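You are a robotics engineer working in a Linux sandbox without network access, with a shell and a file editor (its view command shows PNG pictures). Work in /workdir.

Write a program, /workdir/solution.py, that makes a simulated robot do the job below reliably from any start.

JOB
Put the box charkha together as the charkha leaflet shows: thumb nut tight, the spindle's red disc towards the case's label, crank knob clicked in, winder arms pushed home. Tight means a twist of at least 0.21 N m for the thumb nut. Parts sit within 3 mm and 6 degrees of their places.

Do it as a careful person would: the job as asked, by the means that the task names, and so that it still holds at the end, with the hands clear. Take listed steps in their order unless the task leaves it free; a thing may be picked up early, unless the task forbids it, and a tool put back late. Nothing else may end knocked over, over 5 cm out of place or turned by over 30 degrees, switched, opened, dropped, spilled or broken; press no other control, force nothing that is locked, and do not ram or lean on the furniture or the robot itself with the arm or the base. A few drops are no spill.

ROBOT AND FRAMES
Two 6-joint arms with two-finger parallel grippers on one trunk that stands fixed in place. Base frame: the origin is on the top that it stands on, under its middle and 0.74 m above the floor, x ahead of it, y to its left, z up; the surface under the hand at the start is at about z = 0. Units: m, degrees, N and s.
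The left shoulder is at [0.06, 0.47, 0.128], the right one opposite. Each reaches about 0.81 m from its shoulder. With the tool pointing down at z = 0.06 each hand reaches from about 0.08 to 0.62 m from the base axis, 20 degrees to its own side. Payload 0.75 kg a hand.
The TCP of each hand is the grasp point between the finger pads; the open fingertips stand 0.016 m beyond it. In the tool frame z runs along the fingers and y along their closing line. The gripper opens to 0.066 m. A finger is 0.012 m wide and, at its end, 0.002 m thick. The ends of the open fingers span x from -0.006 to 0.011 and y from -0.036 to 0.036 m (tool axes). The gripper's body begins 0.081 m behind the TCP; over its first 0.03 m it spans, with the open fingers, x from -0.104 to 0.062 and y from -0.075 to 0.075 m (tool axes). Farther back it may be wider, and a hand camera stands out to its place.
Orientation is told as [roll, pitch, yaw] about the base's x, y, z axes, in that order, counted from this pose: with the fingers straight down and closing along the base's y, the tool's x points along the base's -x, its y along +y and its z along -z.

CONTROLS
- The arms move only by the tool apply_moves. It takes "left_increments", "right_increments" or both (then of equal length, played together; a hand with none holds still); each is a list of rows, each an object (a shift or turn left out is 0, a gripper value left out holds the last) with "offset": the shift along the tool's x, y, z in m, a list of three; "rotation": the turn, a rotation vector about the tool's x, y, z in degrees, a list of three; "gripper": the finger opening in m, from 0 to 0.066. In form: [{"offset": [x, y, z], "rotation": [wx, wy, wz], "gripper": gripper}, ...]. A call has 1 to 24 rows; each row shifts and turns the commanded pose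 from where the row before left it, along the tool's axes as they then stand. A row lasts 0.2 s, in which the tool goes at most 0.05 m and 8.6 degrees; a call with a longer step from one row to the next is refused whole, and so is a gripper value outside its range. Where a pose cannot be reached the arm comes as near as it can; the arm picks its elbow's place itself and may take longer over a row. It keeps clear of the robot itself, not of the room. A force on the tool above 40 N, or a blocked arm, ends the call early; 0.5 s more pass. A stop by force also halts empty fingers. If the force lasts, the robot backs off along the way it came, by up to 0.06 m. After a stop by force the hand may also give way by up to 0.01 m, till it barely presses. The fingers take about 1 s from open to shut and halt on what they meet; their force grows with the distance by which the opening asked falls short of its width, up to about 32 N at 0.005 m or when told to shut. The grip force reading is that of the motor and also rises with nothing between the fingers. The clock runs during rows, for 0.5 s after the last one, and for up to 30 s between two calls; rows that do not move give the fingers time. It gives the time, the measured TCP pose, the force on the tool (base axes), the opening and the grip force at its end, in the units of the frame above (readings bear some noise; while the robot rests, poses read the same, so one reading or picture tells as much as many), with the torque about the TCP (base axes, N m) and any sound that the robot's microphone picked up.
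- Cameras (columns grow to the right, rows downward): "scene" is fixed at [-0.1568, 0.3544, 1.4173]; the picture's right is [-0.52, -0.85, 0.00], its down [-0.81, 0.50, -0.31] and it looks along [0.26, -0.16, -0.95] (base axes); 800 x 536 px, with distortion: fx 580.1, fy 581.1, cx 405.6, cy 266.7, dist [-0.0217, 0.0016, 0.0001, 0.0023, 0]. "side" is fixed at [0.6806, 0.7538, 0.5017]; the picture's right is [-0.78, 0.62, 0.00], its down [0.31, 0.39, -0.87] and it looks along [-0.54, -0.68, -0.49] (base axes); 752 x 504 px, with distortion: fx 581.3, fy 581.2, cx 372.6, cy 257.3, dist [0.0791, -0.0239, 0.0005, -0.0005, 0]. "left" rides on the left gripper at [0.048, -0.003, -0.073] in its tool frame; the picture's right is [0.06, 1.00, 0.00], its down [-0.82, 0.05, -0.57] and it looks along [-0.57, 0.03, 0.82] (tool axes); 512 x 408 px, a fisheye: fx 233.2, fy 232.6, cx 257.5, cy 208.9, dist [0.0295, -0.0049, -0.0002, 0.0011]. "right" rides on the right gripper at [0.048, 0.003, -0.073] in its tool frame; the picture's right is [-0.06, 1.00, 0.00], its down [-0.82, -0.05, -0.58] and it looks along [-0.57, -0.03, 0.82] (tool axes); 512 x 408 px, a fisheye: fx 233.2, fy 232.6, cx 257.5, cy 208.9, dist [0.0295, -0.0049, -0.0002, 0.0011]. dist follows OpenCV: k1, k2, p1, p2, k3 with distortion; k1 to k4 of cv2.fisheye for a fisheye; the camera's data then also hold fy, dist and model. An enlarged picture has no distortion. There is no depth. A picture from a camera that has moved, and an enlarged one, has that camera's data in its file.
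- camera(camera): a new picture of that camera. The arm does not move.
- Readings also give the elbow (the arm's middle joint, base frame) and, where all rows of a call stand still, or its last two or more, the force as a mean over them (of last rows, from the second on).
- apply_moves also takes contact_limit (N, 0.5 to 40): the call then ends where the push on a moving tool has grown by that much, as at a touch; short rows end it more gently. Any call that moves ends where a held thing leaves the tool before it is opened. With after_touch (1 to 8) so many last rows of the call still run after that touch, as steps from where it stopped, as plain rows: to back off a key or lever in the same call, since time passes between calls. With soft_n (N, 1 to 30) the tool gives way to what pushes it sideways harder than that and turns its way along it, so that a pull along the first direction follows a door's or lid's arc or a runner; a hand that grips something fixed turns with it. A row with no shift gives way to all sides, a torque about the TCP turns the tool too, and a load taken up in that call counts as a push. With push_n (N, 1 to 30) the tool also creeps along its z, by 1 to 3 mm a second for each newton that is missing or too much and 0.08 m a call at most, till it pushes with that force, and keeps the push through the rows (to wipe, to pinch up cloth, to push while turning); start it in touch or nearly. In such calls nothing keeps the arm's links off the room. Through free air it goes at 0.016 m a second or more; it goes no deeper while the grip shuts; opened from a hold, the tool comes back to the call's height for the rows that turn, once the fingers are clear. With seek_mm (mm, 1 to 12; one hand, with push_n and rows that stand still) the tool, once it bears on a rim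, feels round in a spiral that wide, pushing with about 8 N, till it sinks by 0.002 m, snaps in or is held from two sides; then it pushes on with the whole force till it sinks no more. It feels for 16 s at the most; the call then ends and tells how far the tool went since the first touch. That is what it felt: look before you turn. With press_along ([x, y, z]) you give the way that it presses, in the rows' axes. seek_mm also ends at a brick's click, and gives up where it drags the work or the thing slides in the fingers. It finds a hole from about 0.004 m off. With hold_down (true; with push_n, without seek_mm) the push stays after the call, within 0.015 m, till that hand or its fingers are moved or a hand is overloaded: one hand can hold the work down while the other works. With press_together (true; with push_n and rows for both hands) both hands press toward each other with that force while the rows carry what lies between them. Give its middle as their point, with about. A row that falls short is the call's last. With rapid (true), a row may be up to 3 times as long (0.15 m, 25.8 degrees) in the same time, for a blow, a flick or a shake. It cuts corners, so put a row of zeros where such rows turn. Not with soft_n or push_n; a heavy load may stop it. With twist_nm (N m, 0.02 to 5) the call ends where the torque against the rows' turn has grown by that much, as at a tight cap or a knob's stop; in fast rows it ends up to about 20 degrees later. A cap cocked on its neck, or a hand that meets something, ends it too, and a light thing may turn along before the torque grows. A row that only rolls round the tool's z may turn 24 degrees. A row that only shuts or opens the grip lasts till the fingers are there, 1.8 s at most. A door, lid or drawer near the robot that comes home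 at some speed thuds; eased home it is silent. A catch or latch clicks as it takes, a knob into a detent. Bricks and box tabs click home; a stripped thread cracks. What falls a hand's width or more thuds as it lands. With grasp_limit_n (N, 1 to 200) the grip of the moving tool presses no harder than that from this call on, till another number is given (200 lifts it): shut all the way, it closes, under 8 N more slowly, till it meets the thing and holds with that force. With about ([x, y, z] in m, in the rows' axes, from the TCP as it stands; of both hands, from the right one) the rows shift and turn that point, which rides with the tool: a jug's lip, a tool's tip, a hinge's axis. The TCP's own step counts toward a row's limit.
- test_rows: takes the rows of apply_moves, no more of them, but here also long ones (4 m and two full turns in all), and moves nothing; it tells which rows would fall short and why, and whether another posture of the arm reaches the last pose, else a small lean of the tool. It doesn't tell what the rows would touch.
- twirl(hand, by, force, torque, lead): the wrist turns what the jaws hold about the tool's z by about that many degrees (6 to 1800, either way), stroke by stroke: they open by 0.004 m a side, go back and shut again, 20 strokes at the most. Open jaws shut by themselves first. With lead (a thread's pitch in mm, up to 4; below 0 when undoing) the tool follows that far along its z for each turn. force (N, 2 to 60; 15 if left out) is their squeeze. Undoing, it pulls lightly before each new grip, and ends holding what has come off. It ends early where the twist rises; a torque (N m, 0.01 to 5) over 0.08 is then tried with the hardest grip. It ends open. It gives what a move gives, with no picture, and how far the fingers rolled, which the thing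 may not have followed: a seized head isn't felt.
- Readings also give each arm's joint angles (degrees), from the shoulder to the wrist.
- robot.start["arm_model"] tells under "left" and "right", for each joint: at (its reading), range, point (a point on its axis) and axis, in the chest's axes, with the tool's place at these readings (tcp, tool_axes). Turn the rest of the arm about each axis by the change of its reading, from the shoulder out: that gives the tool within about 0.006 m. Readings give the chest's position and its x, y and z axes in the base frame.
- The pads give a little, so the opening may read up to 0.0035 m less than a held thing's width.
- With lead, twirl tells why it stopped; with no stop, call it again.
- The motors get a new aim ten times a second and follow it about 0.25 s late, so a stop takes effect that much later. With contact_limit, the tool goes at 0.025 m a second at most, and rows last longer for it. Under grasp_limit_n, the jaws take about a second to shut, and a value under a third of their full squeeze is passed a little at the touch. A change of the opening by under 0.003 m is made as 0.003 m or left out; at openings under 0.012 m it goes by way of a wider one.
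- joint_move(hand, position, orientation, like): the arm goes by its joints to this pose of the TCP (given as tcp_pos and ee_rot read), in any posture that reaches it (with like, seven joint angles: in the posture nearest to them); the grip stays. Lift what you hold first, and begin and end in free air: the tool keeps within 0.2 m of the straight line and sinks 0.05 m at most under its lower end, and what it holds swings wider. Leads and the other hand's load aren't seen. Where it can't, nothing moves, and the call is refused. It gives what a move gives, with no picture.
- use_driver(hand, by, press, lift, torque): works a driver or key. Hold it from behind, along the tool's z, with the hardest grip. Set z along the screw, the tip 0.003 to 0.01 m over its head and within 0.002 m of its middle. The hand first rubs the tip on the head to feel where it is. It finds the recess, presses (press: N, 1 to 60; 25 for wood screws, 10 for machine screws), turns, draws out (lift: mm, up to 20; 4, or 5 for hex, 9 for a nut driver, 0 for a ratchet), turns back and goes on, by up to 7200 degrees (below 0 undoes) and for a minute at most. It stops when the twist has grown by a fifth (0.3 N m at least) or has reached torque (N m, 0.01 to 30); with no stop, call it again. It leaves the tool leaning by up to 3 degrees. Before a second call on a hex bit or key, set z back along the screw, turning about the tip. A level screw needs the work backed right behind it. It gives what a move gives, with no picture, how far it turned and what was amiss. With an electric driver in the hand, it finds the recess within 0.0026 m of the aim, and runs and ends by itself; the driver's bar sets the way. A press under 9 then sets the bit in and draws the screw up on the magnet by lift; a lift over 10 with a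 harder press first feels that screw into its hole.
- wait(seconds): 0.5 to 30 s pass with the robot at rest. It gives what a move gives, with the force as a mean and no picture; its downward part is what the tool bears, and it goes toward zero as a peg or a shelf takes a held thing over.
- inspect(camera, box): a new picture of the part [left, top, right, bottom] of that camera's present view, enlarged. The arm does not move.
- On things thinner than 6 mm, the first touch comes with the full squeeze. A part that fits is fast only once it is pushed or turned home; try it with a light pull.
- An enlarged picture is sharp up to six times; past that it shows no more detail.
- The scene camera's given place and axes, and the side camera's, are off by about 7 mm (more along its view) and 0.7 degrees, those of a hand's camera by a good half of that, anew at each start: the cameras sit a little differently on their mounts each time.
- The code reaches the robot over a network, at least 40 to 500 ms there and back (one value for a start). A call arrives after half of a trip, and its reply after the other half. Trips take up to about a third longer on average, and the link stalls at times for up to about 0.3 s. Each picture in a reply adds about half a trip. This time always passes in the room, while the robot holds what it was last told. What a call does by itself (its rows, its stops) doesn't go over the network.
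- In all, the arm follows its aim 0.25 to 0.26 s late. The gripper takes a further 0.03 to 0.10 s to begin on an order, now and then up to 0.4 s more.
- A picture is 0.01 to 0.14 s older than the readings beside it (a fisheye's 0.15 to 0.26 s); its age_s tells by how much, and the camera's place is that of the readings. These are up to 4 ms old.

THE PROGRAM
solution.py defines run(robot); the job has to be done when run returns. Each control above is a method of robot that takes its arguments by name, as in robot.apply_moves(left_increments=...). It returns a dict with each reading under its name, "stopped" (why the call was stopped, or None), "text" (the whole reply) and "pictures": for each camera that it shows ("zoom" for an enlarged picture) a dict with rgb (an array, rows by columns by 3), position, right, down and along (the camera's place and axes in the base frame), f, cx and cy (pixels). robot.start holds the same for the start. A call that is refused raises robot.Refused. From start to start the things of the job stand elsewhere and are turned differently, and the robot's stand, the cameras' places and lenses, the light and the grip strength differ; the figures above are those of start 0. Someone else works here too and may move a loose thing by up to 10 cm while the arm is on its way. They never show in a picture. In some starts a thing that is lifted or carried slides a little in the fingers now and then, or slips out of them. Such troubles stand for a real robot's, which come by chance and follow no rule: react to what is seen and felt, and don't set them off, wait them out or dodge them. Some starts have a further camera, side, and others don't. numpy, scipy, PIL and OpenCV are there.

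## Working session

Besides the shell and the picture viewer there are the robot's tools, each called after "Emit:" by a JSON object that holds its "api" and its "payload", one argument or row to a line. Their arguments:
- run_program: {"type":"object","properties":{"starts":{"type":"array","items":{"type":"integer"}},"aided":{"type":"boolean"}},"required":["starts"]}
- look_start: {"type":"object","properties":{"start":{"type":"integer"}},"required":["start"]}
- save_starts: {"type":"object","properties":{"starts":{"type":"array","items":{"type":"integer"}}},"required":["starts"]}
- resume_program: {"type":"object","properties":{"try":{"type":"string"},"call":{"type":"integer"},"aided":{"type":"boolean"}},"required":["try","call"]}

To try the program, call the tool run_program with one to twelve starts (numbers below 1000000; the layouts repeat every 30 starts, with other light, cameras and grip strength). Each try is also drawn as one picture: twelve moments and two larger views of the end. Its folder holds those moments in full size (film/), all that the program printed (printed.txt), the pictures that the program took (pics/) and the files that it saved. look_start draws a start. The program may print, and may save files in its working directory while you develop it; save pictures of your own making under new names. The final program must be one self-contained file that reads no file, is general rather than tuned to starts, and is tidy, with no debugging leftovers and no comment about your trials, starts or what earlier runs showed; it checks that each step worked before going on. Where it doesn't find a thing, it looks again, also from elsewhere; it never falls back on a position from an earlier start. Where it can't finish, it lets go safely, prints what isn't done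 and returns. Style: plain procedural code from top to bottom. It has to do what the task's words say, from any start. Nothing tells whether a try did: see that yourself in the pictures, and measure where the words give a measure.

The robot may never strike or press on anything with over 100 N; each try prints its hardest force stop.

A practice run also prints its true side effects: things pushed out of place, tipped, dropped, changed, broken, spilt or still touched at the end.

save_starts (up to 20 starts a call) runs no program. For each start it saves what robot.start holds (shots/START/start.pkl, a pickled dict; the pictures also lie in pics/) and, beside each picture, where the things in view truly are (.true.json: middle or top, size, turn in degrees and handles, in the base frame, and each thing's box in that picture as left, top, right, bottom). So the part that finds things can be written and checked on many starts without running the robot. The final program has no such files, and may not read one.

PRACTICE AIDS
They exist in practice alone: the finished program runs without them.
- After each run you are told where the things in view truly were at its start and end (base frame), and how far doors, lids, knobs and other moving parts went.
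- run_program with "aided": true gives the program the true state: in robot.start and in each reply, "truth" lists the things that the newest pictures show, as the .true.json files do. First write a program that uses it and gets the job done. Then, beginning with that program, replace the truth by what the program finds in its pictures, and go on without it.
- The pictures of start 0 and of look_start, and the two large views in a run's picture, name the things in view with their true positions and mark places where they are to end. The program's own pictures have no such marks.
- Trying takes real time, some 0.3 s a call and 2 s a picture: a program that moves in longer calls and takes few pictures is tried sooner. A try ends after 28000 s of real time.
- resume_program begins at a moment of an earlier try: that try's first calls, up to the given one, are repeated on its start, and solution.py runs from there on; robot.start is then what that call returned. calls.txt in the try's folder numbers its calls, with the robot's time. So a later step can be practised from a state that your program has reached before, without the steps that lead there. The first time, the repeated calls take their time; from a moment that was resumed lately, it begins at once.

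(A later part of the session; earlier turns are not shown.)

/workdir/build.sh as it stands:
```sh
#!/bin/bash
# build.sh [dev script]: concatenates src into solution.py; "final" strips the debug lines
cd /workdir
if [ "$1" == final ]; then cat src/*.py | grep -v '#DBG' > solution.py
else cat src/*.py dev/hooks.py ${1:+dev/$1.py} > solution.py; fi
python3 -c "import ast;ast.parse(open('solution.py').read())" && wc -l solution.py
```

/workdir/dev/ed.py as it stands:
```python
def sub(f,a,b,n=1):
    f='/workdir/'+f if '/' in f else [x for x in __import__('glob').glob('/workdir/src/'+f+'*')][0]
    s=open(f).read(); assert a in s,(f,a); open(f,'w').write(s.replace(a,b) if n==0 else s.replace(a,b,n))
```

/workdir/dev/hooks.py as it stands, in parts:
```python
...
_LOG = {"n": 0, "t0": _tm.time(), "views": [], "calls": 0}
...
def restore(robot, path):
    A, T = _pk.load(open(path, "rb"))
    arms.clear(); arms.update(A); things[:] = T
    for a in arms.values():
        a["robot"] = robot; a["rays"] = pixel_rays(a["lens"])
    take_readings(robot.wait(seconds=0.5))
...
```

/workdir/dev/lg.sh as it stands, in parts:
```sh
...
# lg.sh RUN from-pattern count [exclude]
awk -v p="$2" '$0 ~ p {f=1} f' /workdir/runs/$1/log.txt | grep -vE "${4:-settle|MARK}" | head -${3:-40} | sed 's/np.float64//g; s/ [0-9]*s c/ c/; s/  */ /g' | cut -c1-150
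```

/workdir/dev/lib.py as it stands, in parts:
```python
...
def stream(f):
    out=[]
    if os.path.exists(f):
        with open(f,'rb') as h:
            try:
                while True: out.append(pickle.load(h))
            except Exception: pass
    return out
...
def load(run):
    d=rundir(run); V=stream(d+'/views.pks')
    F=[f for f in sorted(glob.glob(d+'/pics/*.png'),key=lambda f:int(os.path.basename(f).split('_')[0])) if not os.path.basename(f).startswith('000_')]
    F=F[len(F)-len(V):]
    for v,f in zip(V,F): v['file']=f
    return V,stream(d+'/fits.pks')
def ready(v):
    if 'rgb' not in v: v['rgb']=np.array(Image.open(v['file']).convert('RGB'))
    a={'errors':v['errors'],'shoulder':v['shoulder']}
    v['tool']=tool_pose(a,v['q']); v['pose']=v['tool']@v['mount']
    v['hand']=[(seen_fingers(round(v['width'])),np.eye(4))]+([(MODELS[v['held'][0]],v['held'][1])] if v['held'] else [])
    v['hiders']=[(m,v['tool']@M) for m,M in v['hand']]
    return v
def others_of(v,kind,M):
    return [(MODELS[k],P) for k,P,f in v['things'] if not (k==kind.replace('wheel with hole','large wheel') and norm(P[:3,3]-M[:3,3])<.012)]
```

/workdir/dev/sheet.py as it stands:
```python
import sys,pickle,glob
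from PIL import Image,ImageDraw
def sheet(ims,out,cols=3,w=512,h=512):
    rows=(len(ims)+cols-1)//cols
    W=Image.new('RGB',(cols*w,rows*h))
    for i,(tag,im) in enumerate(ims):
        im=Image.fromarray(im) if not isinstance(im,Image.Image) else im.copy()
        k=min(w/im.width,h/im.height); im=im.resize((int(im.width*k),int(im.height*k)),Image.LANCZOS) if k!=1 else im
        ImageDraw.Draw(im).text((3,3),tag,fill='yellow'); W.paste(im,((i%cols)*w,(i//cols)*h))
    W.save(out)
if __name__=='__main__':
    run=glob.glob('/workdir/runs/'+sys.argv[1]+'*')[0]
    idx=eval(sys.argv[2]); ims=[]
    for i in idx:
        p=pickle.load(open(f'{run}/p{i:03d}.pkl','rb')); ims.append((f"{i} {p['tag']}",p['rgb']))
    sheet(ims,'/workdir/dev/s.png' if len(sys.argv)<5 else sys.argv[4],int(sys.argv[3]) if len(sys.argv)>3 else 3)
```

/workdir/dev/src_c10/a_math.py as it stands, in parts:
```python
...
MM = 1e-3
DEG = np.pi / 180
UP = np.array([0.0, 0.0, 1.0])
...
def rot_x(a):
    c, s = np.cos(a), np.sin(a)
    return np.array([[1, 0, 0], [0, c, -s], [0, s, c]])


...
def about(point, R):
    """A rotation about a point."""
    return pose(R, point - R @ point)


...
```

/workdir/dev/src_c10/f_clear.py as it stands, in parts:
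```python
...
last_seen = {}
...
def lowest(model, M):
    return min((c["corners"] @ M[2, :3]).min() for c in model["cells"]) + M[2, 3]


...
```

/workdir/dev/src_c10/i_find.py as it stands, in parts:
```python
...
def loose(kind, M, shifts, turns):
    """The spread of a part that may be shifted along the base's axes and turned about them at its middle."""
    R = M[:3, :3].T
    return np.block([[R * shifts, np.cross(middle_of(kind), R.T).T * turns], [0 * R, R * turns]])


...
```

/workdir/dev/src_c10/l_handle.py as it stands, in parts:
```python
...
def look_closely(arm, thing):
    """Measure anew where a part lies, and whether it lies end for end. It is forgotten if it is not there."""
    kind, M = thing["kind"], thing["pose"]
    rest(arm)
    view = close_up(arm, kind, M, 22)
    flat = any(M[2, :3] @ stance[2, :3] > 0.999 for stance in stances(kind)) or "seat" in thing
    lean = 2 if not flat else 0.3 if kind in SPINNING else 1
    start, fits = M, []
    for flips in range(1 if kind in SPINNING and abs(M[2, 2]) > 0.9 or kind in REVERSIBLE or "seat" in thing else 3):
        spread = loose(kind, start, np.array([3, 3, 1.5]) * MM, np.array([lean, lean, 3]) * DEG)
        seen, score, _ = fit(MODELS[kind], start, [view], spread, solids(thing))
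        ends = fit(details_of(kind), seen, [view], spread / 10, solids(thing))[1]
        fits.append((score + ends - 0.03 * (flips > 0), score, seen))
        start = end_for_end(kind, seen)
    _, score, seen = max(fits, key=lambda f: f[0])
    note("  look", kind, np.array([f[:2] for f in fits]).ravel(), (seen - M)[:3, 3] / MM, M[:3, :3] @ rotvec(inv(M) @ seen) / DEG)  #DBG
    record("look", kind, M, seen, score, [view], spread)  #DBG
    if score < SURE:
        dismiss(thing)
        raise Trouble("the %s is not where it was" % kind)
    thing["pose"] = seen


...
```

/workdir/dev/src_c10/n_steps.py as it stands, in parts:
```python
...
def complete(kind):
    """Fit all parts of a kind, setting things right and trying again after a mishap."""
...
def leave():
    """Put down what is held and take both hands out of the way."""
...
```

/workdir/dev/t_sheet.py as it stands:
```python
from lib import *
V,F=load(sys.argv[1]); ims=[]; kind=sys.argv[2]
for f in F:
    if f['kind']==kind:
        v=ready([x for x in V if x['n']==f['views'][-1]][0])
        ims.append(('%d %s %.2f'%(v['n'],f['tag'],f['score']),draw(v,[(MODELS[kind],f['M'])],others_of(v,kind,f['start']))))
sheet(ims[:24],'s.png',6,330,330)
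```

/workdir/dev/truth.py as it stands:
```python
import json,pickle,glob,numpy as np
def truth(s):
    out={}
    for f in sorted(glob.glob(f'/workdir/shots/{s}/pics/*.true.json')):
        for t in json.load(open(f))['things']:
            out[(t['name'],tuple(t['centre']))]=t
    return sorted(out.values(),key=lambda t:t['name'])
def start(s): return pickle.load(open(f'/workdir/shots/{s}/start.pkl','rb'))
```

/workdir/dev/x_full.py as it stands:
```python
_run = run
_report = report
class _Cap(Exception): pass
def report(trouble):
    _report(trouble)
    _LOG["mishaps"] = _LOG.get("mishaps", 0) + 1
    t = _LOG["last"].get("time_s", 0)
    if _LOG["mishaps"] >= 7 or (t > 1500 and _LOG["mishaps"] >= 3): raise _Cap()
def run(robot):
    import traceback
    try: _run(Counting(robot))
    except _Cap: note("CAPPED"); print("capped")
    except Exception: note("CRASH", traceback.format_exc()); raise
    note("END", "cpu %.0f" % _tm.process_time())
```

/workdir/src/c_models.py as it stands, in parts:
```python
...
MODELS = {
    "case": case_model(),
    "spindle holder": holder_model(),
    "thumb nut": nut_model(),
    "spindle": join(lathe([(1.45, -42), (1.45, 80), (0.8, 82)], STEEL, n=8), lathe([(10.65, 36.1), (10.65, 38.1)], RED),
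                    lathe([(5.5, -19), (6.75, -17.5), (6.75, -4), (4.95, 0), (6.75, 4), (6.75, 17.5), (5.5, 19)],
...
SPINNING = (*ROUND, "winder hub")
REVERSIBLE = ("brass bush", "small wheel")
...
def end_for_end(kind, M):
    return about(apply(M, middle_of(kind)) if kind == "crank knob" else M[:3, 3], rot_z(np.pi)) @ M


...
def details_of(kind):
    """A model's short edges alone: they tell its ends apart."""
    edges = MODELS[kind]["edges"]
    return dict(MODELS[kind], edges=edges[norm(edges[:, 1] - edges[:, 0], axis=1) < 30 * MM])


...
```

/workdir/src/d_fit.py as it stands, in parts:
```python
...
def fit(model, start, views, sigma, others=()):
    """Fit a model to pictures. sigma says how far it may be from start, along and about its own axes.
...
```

View /workdir/dev/s.png

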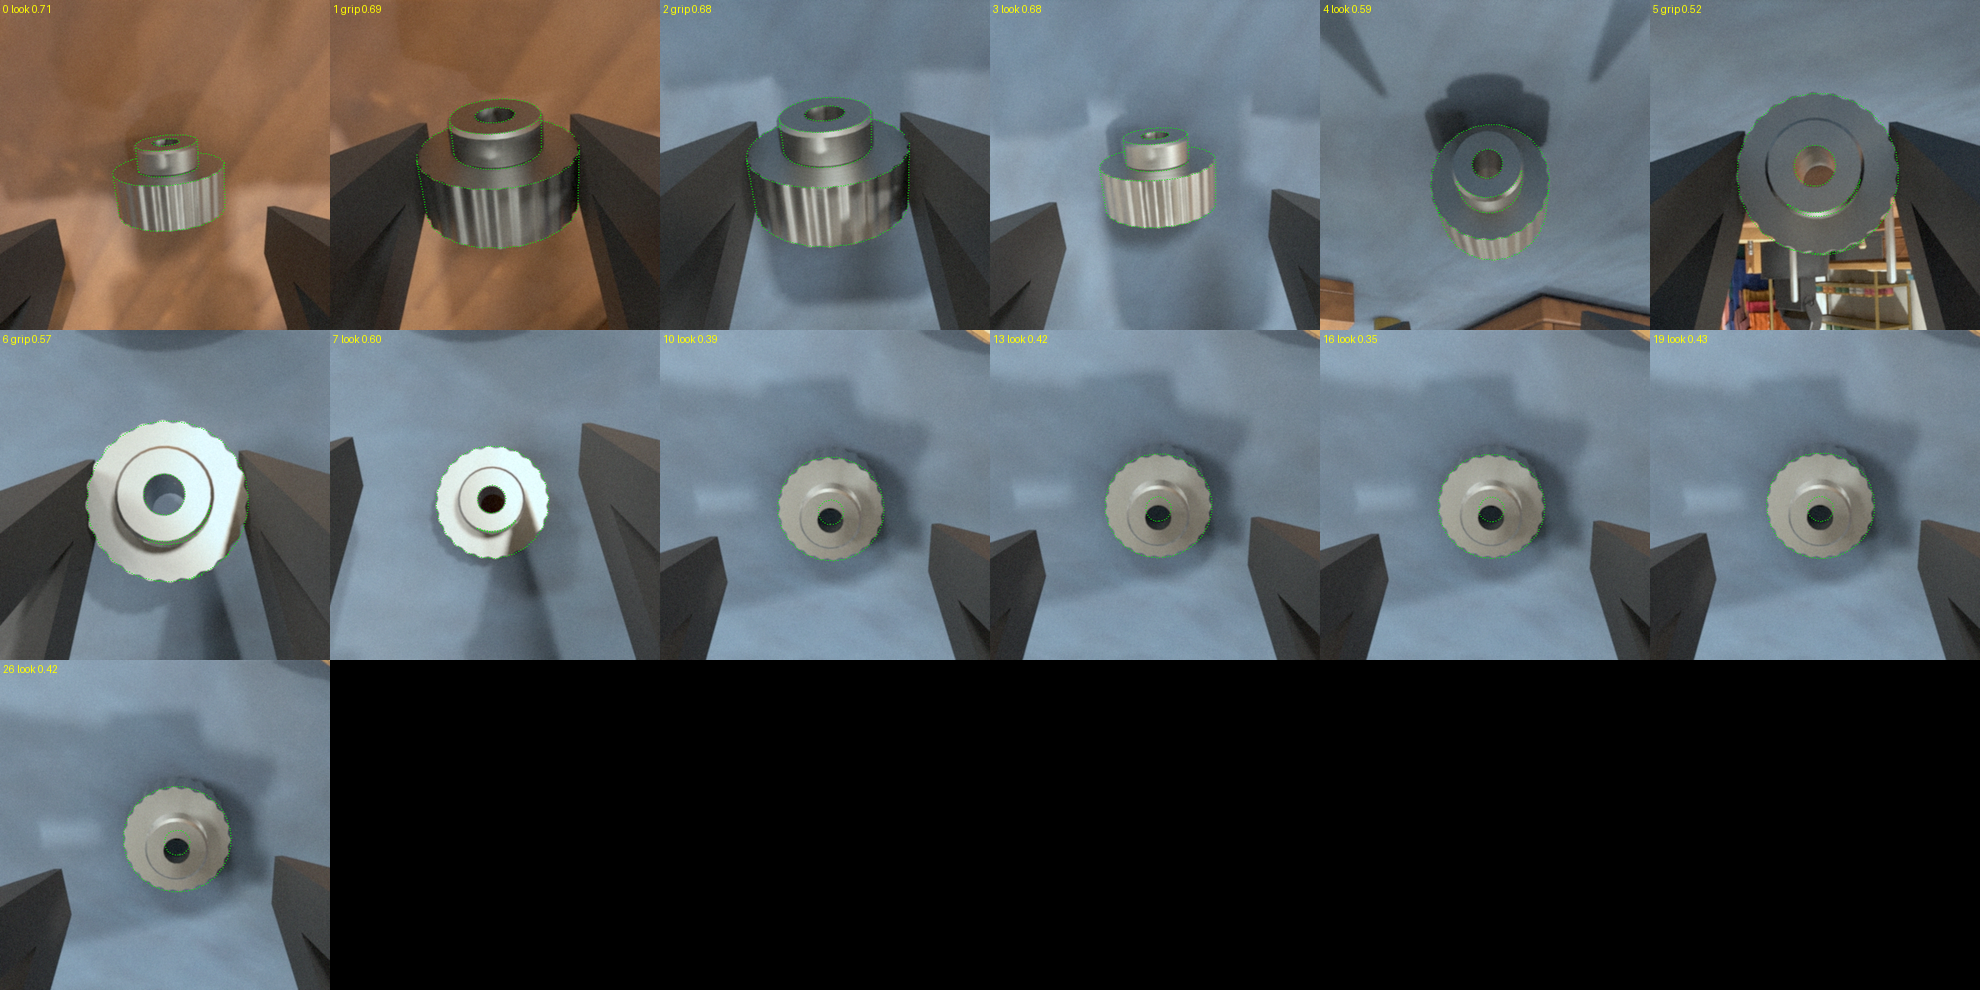

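```bash
cd /workdir/dev; python3 - <<'E'
from ed import sub
sub('c_','''def end_for_end(kind, M):
''','''def end_for_end(kind, M):
    if kind == "thumb nut":
        return M @ about(11.5 * MM * UP, rot_x(np.pi))
''')
sub('l_','''    start, fits = M, []
    for flips in range(1 if kind in SPINNING and abs(M[2, 2]) > 0.9 or kind in REVERSIBLE or "seat" in thing else 3):''',
'''    one_way = kind in REVERSIBLE or "seat" in thing or kind in SPINNING and kind != "thumb nut" and abs(M[2, 2]) > 0.9
    start, fits = M, []
    for flips in range(1 if one_way else 3):''')
E
cat > t_up.py <<'E'
from lib import *
from multiprocessing import Pool
def one(run):
    out=[]
    try: V,F=load(run)
    except Exception: return out
    for f in F:
        if f['tag']=='look' and f['kind']=='thumb nut' and abs(f['start'][2,2])>.9 and f['start'][2,3]<.024:
            try: v=ready([x for x in V if x['n']==f['views'][-1]][0])
            except Exception: continue
            kind='thumb nut'; start=f['start']; o=others_of(v,kind,start); R=[]
            for flips in range(3):
                spread = loose(kind, start, np.array([3, 3, 1.5]) * MM, np.array([.3, .3, 3]) * DEG)
                seen, score, _ = fit(MODELS[kind], start, [v], spread, o)
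                ends = fit(details_of(kind), seen, [v], spread / 10, o)[1]
                R.append((score+ends-.03*(flips>0),score,seen[2,2],lowest(MODELS[kind],seen)*1000)); start=end_for_end(kind,seen)
            b=max(R); other=max(r[0] for r in R if r[2]*b[2]<0)
            out.append('%s %3d old %.2f -> %s %.2f low %5.1f margin %.2f'%(run,v['n'],f['score'],'up  ' if b[2]>0 else 'DOWN',b[1],b[3],b[0]-other))
    return out
if __name__=='__main__':
    runs=[os.path.basename(d) for d in sorted(glob.glob('/workdir/runs/0[34]*_start*')) if os.path.exists(d+'/fits.pks')]
    with Pool(4) as p: L=sum(p.map(one,runs),[])
    print(len(L))
    for l in L:
        if 'DOWN' in l or float(l.split()[-1])<.35 or l.startswith('04'): print(l)
E
nproc; OMP_NUM_THREADS=1 python3 t_up.py
```

```text
2
89
035_start95  37 old 0.01 -> up   0.01 low  -0.1 margin 0.03
035_start97  37 old 0.01 -> up   0.01 low   0.3 margin 0.03
041_start103  18 old 0.68 -> up   0.68 low  -1.4 margin 0.71
041_start103  21 old 0.67 -> up   0.67 low  15.1 margin 0.64
041_start103  22 old 0.72 -> up   0.72 low  15.1 margin 0.71
042_start103   7 old 0.60 -> DOWN 0.71 low  -3.5 margin 0.36
042_start103  10 old 0.39 -> up   0.54 low  -7.9 margin 0.05
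042_start103  13 old 0.42 -> up   0.55 low  -7.3 margin 0.06
042_start103  16 old 0.35 -> DOWN 0.56 low  -2.3 margin 0.02
042_start103  19 old 0.43 -> DOWN 0.55 low  -2.3 margin 0.03
042_start103  26 old 0.42 -> DOWN 0.54 low  -1.4 margin 0.04
```

```bash
cd /workdir/dev; python3 - <<'E'
from ed import sub
sub('l_','''        fits.append((score + ends - 0.03 * (flips > 0), score, seen))''',
'''        off_the_ground = abs(lowest(MODELS[kind], seen) - lowest(MODELS[kind], M)) > 4.5 * MM
        fits.append((score + ends - 0.03 * (flips > 0) - 0.4 * off_the_ground, score, seen))''')
sub('dev/t_up.py',"R.append((score+ends-.03*(flips>0),","R.append((score+ends-.03*(flips>0)-.4*(abs(lowest(MODELS[kind],seen)-lowest(MODELS[kind],f['start']))>4.5*MM),")
E
OMP_NUM_THREADS=1 python3 t_up.py; grep -n -A26 "^def look_closely" ../src/l_handle.py; python3 - <<'E'
# how far do 'look' fits of other kinds move in height?
from lib import *
import collections
D=collections.defaultdict(list)
for d in sorted(glob.glob('/workdir/runs/03[0-6]_start*')):
    for f in stream(d+'/fits.pks'):
        if f['tag']=='look' and f['score']>.5: D[f['kind']].append((lowest(MODELS[f['kind']],f['M'])-lowest(MODELS[f['kind']],f['start']))*1000)
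for k,v in D.items(): v=np.array(v); print(k,len(v),'sd %.1f'%v.std(),np.sort(v[np.abs(v)>3.5]))
E
```

```text
89
041_start103  18 old 0.68 -> up   0.68 low  -1.4 margin 1.11
041_start103  21 old 0.67 -> up   0.67 low  15.1 margin 1.04
041_start103  22 old 0.72 -> up   0.72 low  15.1 margin 1.11
042_start103   7 old 0.60 -> DOWN 0.71 low  -3.5 margin 0.76
042_start103  10 old 0.39 -> DOWN 0.56 low  -1.8 margin 0.35
042_start103  13 old 0.42 -> DOWN 0.52 low  -1.9 margin 0.34
042_start103  16 old 0.35 -> DOWN 0.56 low  -2.3 margin 0.42
042_start103  19 old 0.43 -> DOWN 0.55 low  -2.3 margin 0.43
042_start103  26 old 0.42 -> DOWN 0.54 low  -1.4 margin 0.44
24:def look_closely(arm, thing):
25-    """Measure anew where a part lies, and whether it lies end for end. It is forgotten if it is not there."""
26-    kind, M = thing["kind"], thing["pose"]
27-    rest(arm)
28-    view = close_up(arm, kind, M, 22)
29-    flat = any(M[2, :3] @ stance[2, :3] > 0.999 for stance in stances(kind)) or "seat" in thing
30-    lean = 2 if not flat else 0.3 if kind in SPINNING else 1
31-    one_way = kind in REVERSIBLE or "seat" in thing or kind in SPINNING and kind != "thumb nut" and abs(M[2, 2]) > 0.9
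32-    start, fits = M, []
33-    for flips in range(1 if one_way else 3):
34-        spread = loose(kind, start, np.array([3, 3, 1.5]) * MM, np.array([lean, lean, 3]) * DEG)
35-        seen, score, _ = fit(MODELS[kind], start, [view], spread, solids(thing))
36-        ends = fit(details_of(kind), seen, [view], spread / 10, solids(thing))[1]
37-        off_the_ground = abs(lowest(MODELS[kind], seen) - lowest(MODELS[kind], M)) > 4.5 * MM
38-        fits.append((score + ends - 0.03 * (flips > 0) - 0.4 * off_the_ground, score, seen))
39-        start = end_for_end(kind, seen)
40-    _, score, seen = max(fits, key=lambda f: f[0])
41-    note("  look", kind, np.array([f[:2] for f in fits]).ravel(), (seen - M)[:3, 3] / MM, M[:3, :3] @ rotvec(inv(M) @ seen) / DEG)  #DBG
42-    record("look", kind, M, seen, score, [view], spread)  #DBG
43-    if score < SURE:
44-        dismiss(thing)
45-        raise Trouble("the %s is not where it was" % kind)
46-    thing["pose"] = seen
47-
48-
49-def holding(arm, give=6):
50-    """Whether the fingers stand as far apart as the held part is wide, less what their pads may give."""
crank knob 74 sd 0.7 []
winder arm 155 sd 1.0 [-3.54]
winder hub 26 sd 1.1 [-4.19 -4.   -3.93 -3.56]
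spindle holder 33 sd 0.8 []
thumb nut 107 sd 0.5 []
spindle 26 sd 0.8 []
brass bush 63 sd 0.9 []
small wheel 23 sd 0.8 []
large wheel 28 sd 0.3 []
```

```bash
cd /workdir && cat > dev/x_side4.py <<'E'


def _run(robot):
    _LOG["calls"] = 253
    restore(robot, "/workdir/runs/042_start103/ck_253.pkl")
    last_seen["thumb nut"] = np.array([0.44, -0.27, 0.0])
    complete("thumb nut")
    leave()
E
cat dev/x_full.py dev/x_side4.py > dev/x_tmp.py && ./build.sh x_tmp
```

```text
2632 solution.py
```

Emit:
{"api": "resume_program", "payload": {
  "try": "042_start103",
  "call": 253
}}

```text
start 103: the program ran to its end; ended at 786 s after 143 calls; force stops 0; side effects: none; picture: runs/043_start103/film.png
truly, at the start (base frame, m): brass bush middle [0.152, -0.108, 0.006], turned 140.0 degrees; brass bush middle [0.436, -0.064, 0.006], turned 104.0 degrees; large wheel middle [0.223, -0.277, 0.016], turned 75.0 degrees; small wheel middle [0.37, -0.29, 0.02], turned -77.0 degrees; spindle holder middle [0.446, 0.195, 0.023], turned -89.0 degrees; spindle middle [0.427, 0.055, 0.021], turned 172.0 degrees; winder hub middle [0.481, 0.284, 0.021], turned 49.0 degrees; winder arm middle [0.467, 0.423, 0.02], turned -41.0 degrees; winder arm middle [0.128, 0.145, 0.02], turned 98.0 degrees; winder arm middle [0.22, 0.348, 0.02], turned 93.0 degrees; winder arm middle [0.321, 0.367, 0.02], turned 80.0 degrees; crank knob middle [0.189, -0.008, 0.009], turned -146.0 degrees; thumb nut middle [0.499, 0.012, 0.009], turned -102.0 degrees; charkha case middle [0.3, 0.03, 0.043], turned -90.0 degrees; spindle rest middle [0.425, 0.035, 0.013], turned -98.0 degrees; knob block middle [0.49, -0.095, 0.01], turned -90.0 degrees
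truly, at the end (base frame, m): brass bush middle [0.152, -0.108, 0.006], turned 140.0 degrees; brass bush middle [0.436, -0.064, 0.006], turned 104.0 degrees; large wheel middle [0.223, -0.277, 0.016], turned 75.0 degrees; small wheel middle [0.37, -0.29, 0.02], turned -77.0 degrees; spindle holder middle [0.301, 0.16, 0.04], turned -90.0 degrees; spindle middle [0.427, 0.055, 0.021], turned 172.0 degrees; winder hub middle [0.481, 0.284, 0.021], turned 49.0 degrees; winder arm middle [0.467, 0.423, 0.02], turned -41.0 degrees; winder arm middle [0.128, 0.145, 0.02], turned 98.0 degrees; winder arm middle [0.22, 0.348, 0.02], turned 93.0 degrees; winder arm middle [0.321, 0.367, 0.02], turned 80.0 degrees; crank knob middle [0.189, -0.008, 0.009], turned -146.0 degrees; thumb nut middle [0.301, 0.138, 0.037], turned -64.0 degrees; dobby lag middle [0.335, -0.422, 0.009], turned 0.0 degrees; dobby lag middle [0.335, -0.478, 0.009], turned 0.0 degrees; dobby lag middle [0.335, -0.534, 0.009], turned 0.0 degrees
Mishap: the thumb nut is turned
```

```bash
cd /workdir && ls runs | tail -4 && grep -vE "settle|stroke" runs/043_start103/log.txt | sed 's/np.float64//g; s/ [0-9]*s c/ c/; s/  */ /g' | cut -c1-150; diff -r src dev/src_c10 -x __pycache__; cd dev; python3 t_sheet.py 043_start103 "thumb nut"
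```

```text
040_start103
041_start103
042_start103
043_start103
[p2 c258] found thumb nut 0.90 [ 0.46 -0.3 -0. ] 0.00
[p2 c258] plan thumb nut 1.46 right [ 0.28 -0.01 0.02] width 27.70 depth 0.00 least 3.00 tilt 0.00
[p3 c261] look thumb nut [0.43 0.4 1.07 0.55 0.63 0.54] [ 1.1 -0.32 15.02] [155.4 90.77 -0.19]
[p3 c261] TROUBLE the thumb nut is turned
[p3 c261] MARK trouble cpu 3
[p3 c261] plan thumb nut 2.73 right [ 0.47 -0.25 0.01] width 27.70 depth 0.27 least 3.00 tilt 37.59
[p4 c264] look thumb nut [1.32 0.66 0.61 0.52 1.28 0.65] [-0.06 0.01 -1.26] [-0.02 -0. -0.3 ]
[p4 c266] at grasp [ 0.48 0.31 -0.33]
[p5 c270] grip thumb nut 0.59 [ 0.33 2.17 -0.59] [ 0.27 -0.64 0.91] w 26.20
[p6 c274] grip thumb nut 0.51 [0.05 0.05 0.07] [ 0.01 -0.76 -0.14] w 26.20
[p6 c276] set down [-1.31 -1.26 -1.58]
[p7 c280] look thumb nut [1.16 0.58 0.95 0.49 1.15 0.59] [ 0.78 -0.89 -2.26] [1.1 0.61 0.98]
[p7 c280] plan thumb nut 3.67 right [ 0.45 -0.3 0.01] width 27.70 depth 0.00 least 3.00 tilt 1.25
[p8 c283] look thumb nut [1.39 0.7 0.99 0.51 1.37 0.71] [0.24 0.31 0.76] [-0.04 -0.17 0.3 ]
[p8 c285] at grasp [-0.58 -0.24 -0.09]
[p9 c289] grip thumb nut 0.67 [-0.33 -0.15 0.2 ] [-0.03 0.17 0.4 ] w 26.20
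[p10 c292] grip thumb nut 0.63 [-0.16 -0.01 0.58] [ 0. 0.28 -0.45] w 26.20
[p10 c294] set down [-0.75 0.67 -2.34]
[p11 c298] look thumb nut [1.26 0.63 0.96 0.49 1.26 0.66] [-0.23 0.03 -1.16] [-0.33 -0.51 -0.07]
[p11 c298] plan thumb nut 3.91 right [0.33 0.02 0.02] width 27.70 depth 0.00 least 3.00 tilt 51.90
[p12 c302] look thumb nut [1.28 0.64 0.74 0.38 1.27 0.65] [ 0.18 0.27 -0.66] [0.76 1.52 0.14]
[p12 c306] at grasp [ 0.16 -0.13 -0.66]
[p13 c310] grip thumb nut 0.50 [ 0.14 0.31 -0.29] [-0.04 0.17 -0.45] w 26.20
[p14 c314] grip thumb nut 0.51 [-0.77 -0.06 1.51] [0.02 1.87 0.6 ] w 26.20
[p14 c316] set down [-0.45 1.56 -1.03]
[p15 c320] look thumb nut [1.32 0.64 0.53 0.49 1.25 0.62] [ 0.45 -0.05 -1.02] [ 0. -0. 0.44]
[p15 c320] plan thumb nut 0.18 left goal width 27.70 depth 0.15 least 3.00 tilt 0.00
[p16 c325] look thumb nut [1.31 0.68 0.4 0.41 1.19 0.61] [ 0.76 -0.87 -0.36] [-0.01 0.01 -0.17]
[p16 c327] at grasp [-0.07 0.2 -1.07]
[p17 c331] grip thumb nut 0.57 [-0.74 0.69 -0.08] [ 0.09 -1.28 0.03] w 26.20
[p17 c331] MARK fetched thumb nut cpu 29
[p19 c335] grip thumb nut 0.68 [ 1.27 -0.15 -1.8 ] [0.19 1.4 0.29] w 26.20
[p20 c336] case 0.86 [1.74 0.35 0.37] [-0.1 0.56 0.07]
[p20 c336] change [ 1.9 -0.57 -1.22] [ 0.35 -1.21 -0.36]
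[p22 c342] grip thumb nut 0.69 [-0.04 0.01 0.05] [-0.01 -0.06 0.02] w 26.20
[p22 c342] case 0.93 [-0.3 0.01 -0.25] [ 0.02 -0.09 0.02]
[p22 c342] change [-0.3 0.03 -0.19] [-0.08 0.04 -0.04]
[p22 c343] slip on 8.03 [-0.36 0.44 6.27] [-0.3 0.6 4.5]
[p22 c376] twists [0. 0.21 0.26] 0.04 26.20
[p23 c381] case 0.92 [ 0.15 0.01 -0.32] [-0.04 -0.51 -0.18]
[p24 c382] part thumb nut 0.81 [0.18 0.03 0.04] [-0.01 0.13 0.04]
[p24 c382] SEATED thumb nut 0.81 [0.06 0.17 0.04] [-0.12 0.05 0.04]
[p24 c382] MARK fitted thumb nut cpu 30
[p25 c385] look thumb nut [1.36 0.67] [ 0.14 -0.32 0.15] [ 0.02 0. -0.34]
[p25 c387] at grasp [-0.48 0.18 1.11]
[p25 c390] twists [0. 0.3 0.37] 0.04 26.50
[p26 c394] case 0.92 [ 0.07 -0.52 -0.08] [ 0.12 -0.09 -0.12]
[p27 c395] part thumb nut 0.76 [0.07 0.15 0.23] [-0.11 0.04 0. ]
[p27 c395] SEATED thumb nut 0.76 [-0.1 0.14 0.23] [-0.09 -0.08 0. ]
[p27 c395] MARK fitted thumb nut cpu 30
[p27 c396] END cpu 30
diff -r -x __pycache__ src/c_models.py dev/src_c10/c_models.py
47,53d46
< def nut_model():
<     """While the nut stands, its sides mirror the cloth; so they count only once it is tipped over."""
<     body = join(lathe([(13.85, 6), (13.85, 16.9)], MIRROR), lathe([(7.5, 0), (7.5, 6)], MIRROR))
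<     return dict(join(opening(circle(13.85, 17), UP, ALUMINIUM), bore(3.28, 17.05), bulk(body)),
<                 tipped=join(body, bore(3.28, 16.95), opening(circle(3.28, -0.05, n=16), -UP, HOLE)))
< 
< 
70c63,64
<     "thumb nut": nut_model(),
---
>     "thumb nut": join(opening(circle(13.85, 17), UP, ALUMINIUM), bore(3.28, 17.05),
>                       bulk(lathe([(13.85, 5), (13.85, 16.9)], MIRROR)), bulk(lathe([(7, 0), (7, 5)], MIRROR))),
112,113d105
<     if kind == "thumb nut":
<         return M @ about(11.5 * MM * UP, rot_x(np.pi))
diff -r -x __pycache__ src/d_fit.py dev/src_c10/d_fit.py
68,69c68
<     C, hiders = view["pose"], [hider for hider in view["hiders"] if hider[0] is not model]
<     model = model.get("tipped", model) if M[2, 2] < 0.9 else model
---
>     C = view["pose"]
92c91,92
<     depth, colour = cast([(model, M), *others, *hiders], eye, np.vstack([unit(ray + across), unit(ray - across)]))
---
>     scene = [(model, M), *others, *[hider for hider in view["hiders"] if hider[0] is not model]]
>     depth, colour = cast(scene, eye, np.vstack([unit(ray + across), unit(ray - across)]))
diff -r -x __pycache__ src/l_handle.py dev/src_c10/l_handle.py
31d30
<     one_way = kind in REVERSIBLE or "seat" in thing or kind in SPINNING and kind != "thumb nut" and abs(M[2, 2]) > 0.9
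33c32
<     for flips in range(1 if one_way else 3):
---
>     for flips in range(1 if kind in SPINNING and abs(M[2, 2]) > 0.9 or kind in REVERSIBLE or "seat" in thing else 3):
37,38c36
<         off_the_ground = abs(lowest(MODELS[kind], seen) - lowest(MODELS[kind], M)) > 4.5 * MM
<         fits.append((score + ends - 0.03 * (flips > 0) - 0.4 * off_the_ground, score, seen))
---
>         fits.append((score + ends - 0.03 * (flips > 0), score, seen))
diff -r -x __pycache__ src/m_fitting.py dev/src_c10/m_fitting.py
219c219
<         ahead = KNOB_LEAD - ahead if thing["kind"] == "crank knob" else ahead
---
>         ahead += KNOB_LEAD * (thing["kind"] == "crank knob")
```

View /workdir/dev/s.png

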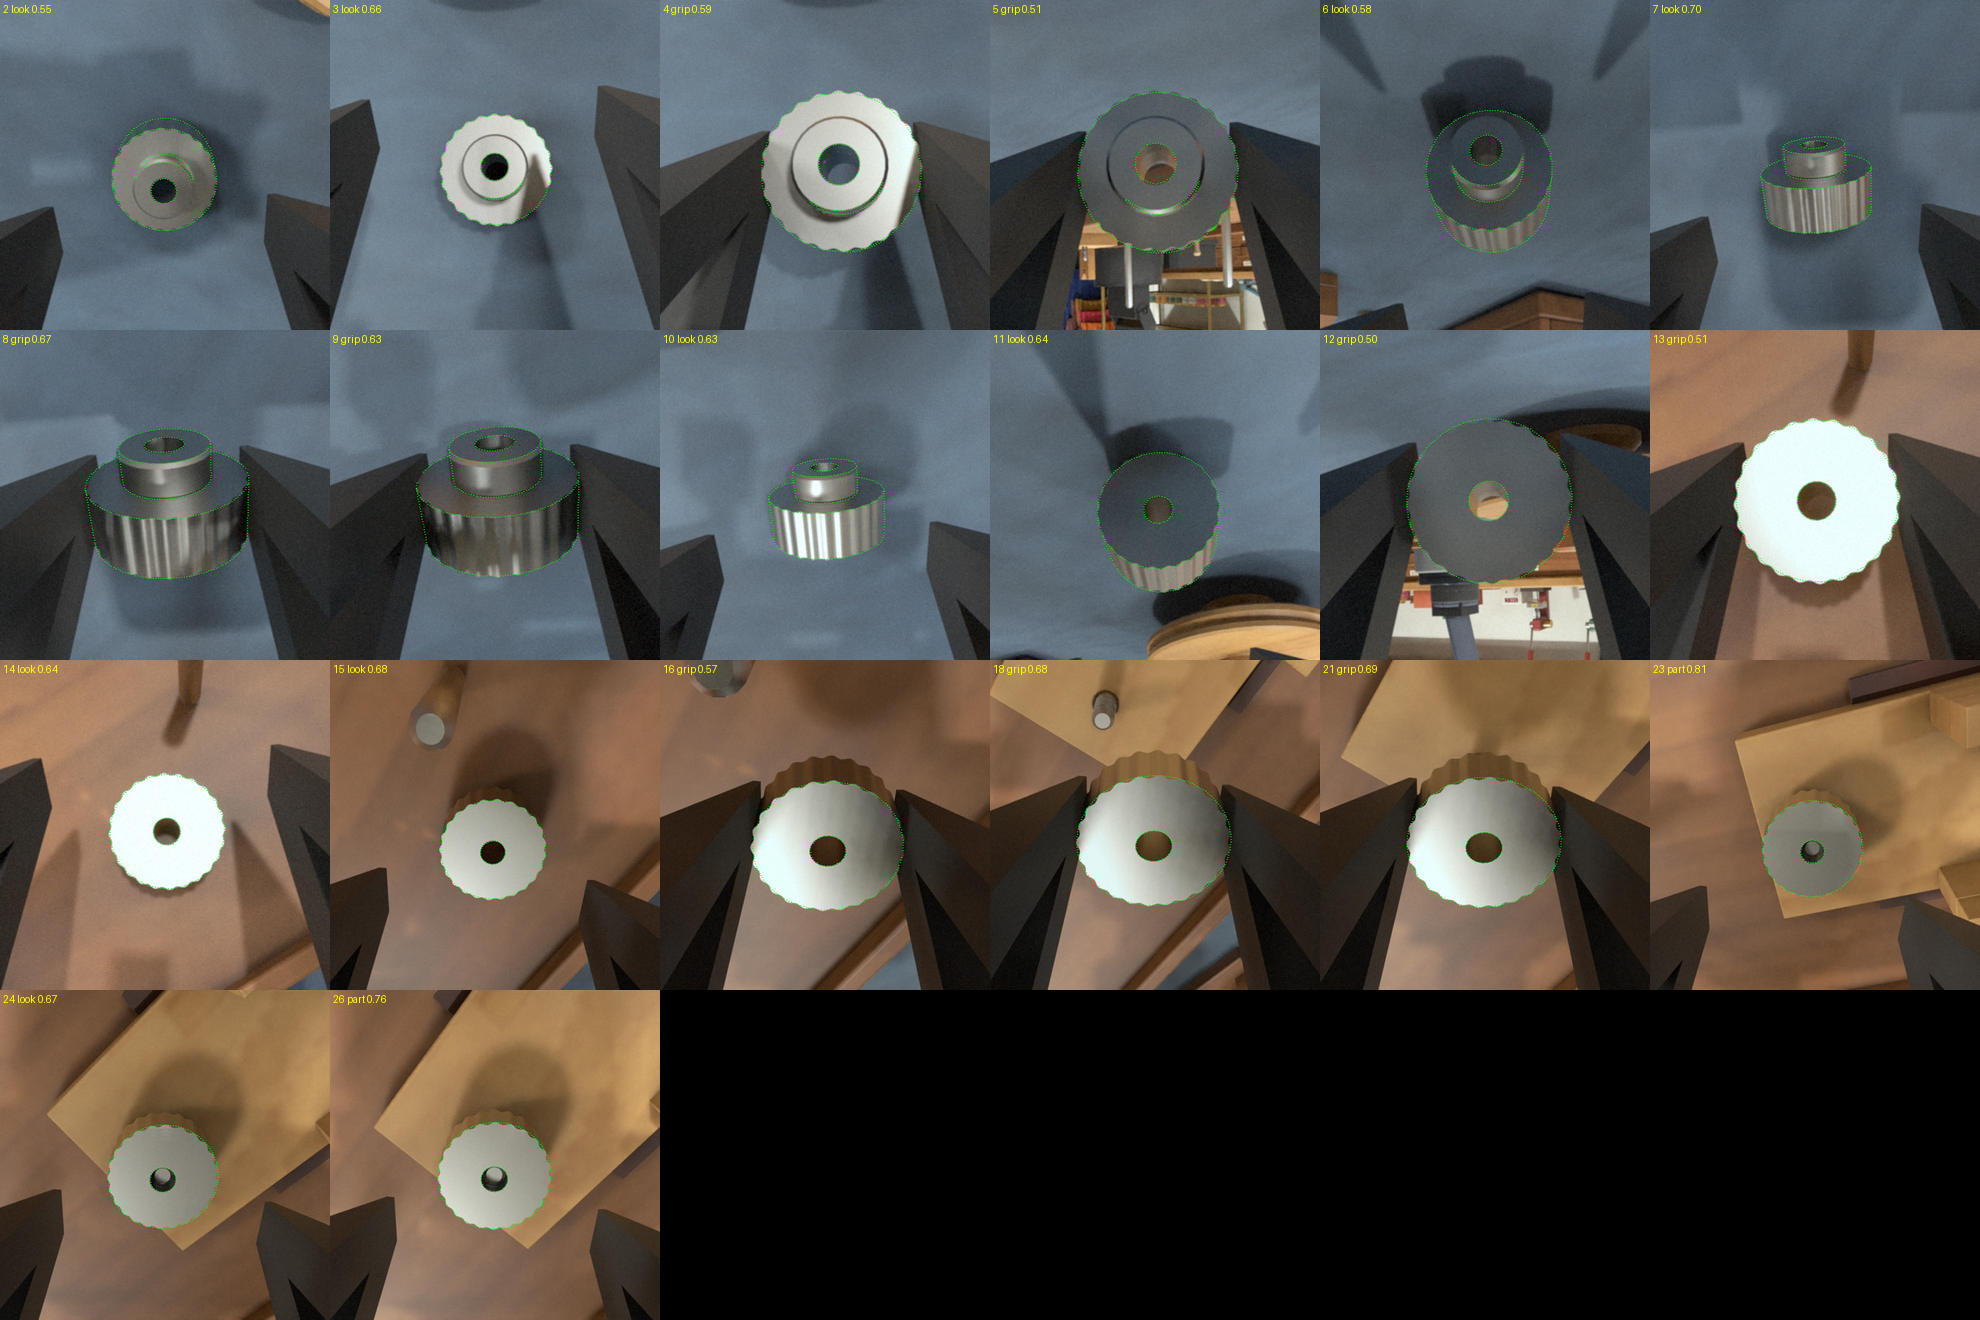

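```bash
cd /workdir && cp -r src dev/src_c11 && ./build.sh final && python3 dev/undefined.py; awk 'length>120' solution.py | wc -l; grep -cE "DBG|note\(|record\(|mark\(|open\(|pickle|truth" solution.py; diff dev/final_v1.py solution.py; cp solution.py dev/final_v2.py; md5sum solution.py; ls runs | grep -E "start(11[2-9]|12[0-9])$"
```

```text
2535 solution.py
unused {'run'}
0
0
246a247,253
> def nut_model():
>     """While the nut stands, its sides mirror the cloth; so they count only once it is tipped over."""
>     body = join(lathe([(13.85, 6), (13.85, 16.9)], MIRROR), lathe([(7.5, 0), (7.5, 6)], MIRROR))
>     return dict(join(opening(circle(13.85, 17), UP, ALUMINIUM), bore(3.28, 17.05), bulk(body)),
>                 tipped=join(body, bore(3.28, 16.95), opening(circle(3.28, -0.05, n=16), -UP, HOLE)))
> 
> 
263,264c270
<     "thumb nut": join(opening(circle(13.85, 17), UP, ALUMINIUM), bore(3.28, 17.05),
<                       bulk(lathe([(13.85, 5), (13.85, 16.9)], MIRROR)), bulk(lathe([(7, 0), (7, 5)], MIRROR))),
---
>     "thumb nut": nut_model(),
305a312,313
>     if kind == "thumb nut":
>         return M @ about(11.5 * MM * UP, rot_x(np.pi))
428c436,437
<     C = view["pose"]
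---
>     C, hiders = view["pose"], [hider for hider in view["hiders"] if hider[0] is not model]
>     model = model.get("tipped", model) if M[2, 2] < 0.9 else model
451,452c460
<     scene = [(model, M), *others, *[hider for hider in view["hiders"] if hider[0] is not model]]
<     depth, colour = cast(scene, eye, np.vstack([unit(ray + across), unit(ray - across)]))
---
>     depth, colour = cast([(model, M), *others, *hiders], eye, np.vstack([unit(ray + across), unit(ray - across)]))
1781a1790
>     one_way = kind in REVERSIBLE or "seat" in thing or kind in SPINNING and kind != "thumb nut" and abs(M[2, 2]) > 0.9
1783c1792
<     for flips in range(1 if kind in SPINNING and abs(M[2, 2]) > 0.9 or kind in REVERSIBLE or "seat" in thing else 3):
---
>     for flips in range(1 if one_way else 3):
1787c1796,1797
<         fits.append((score + ends - 0.03 * (flips > 0), score, seen))
---
>         off_the_ground = abs(lowest(MODELS[kind], seen) - lowest(MODELS[kind], M)) > 4.5 * MM
>         fits.append((score + ends - 0.03 * (flips > 0) - 0.4 * off_the_ground, score, seen))
27781b9e751876d63d06e461d238e996  solution.py
```

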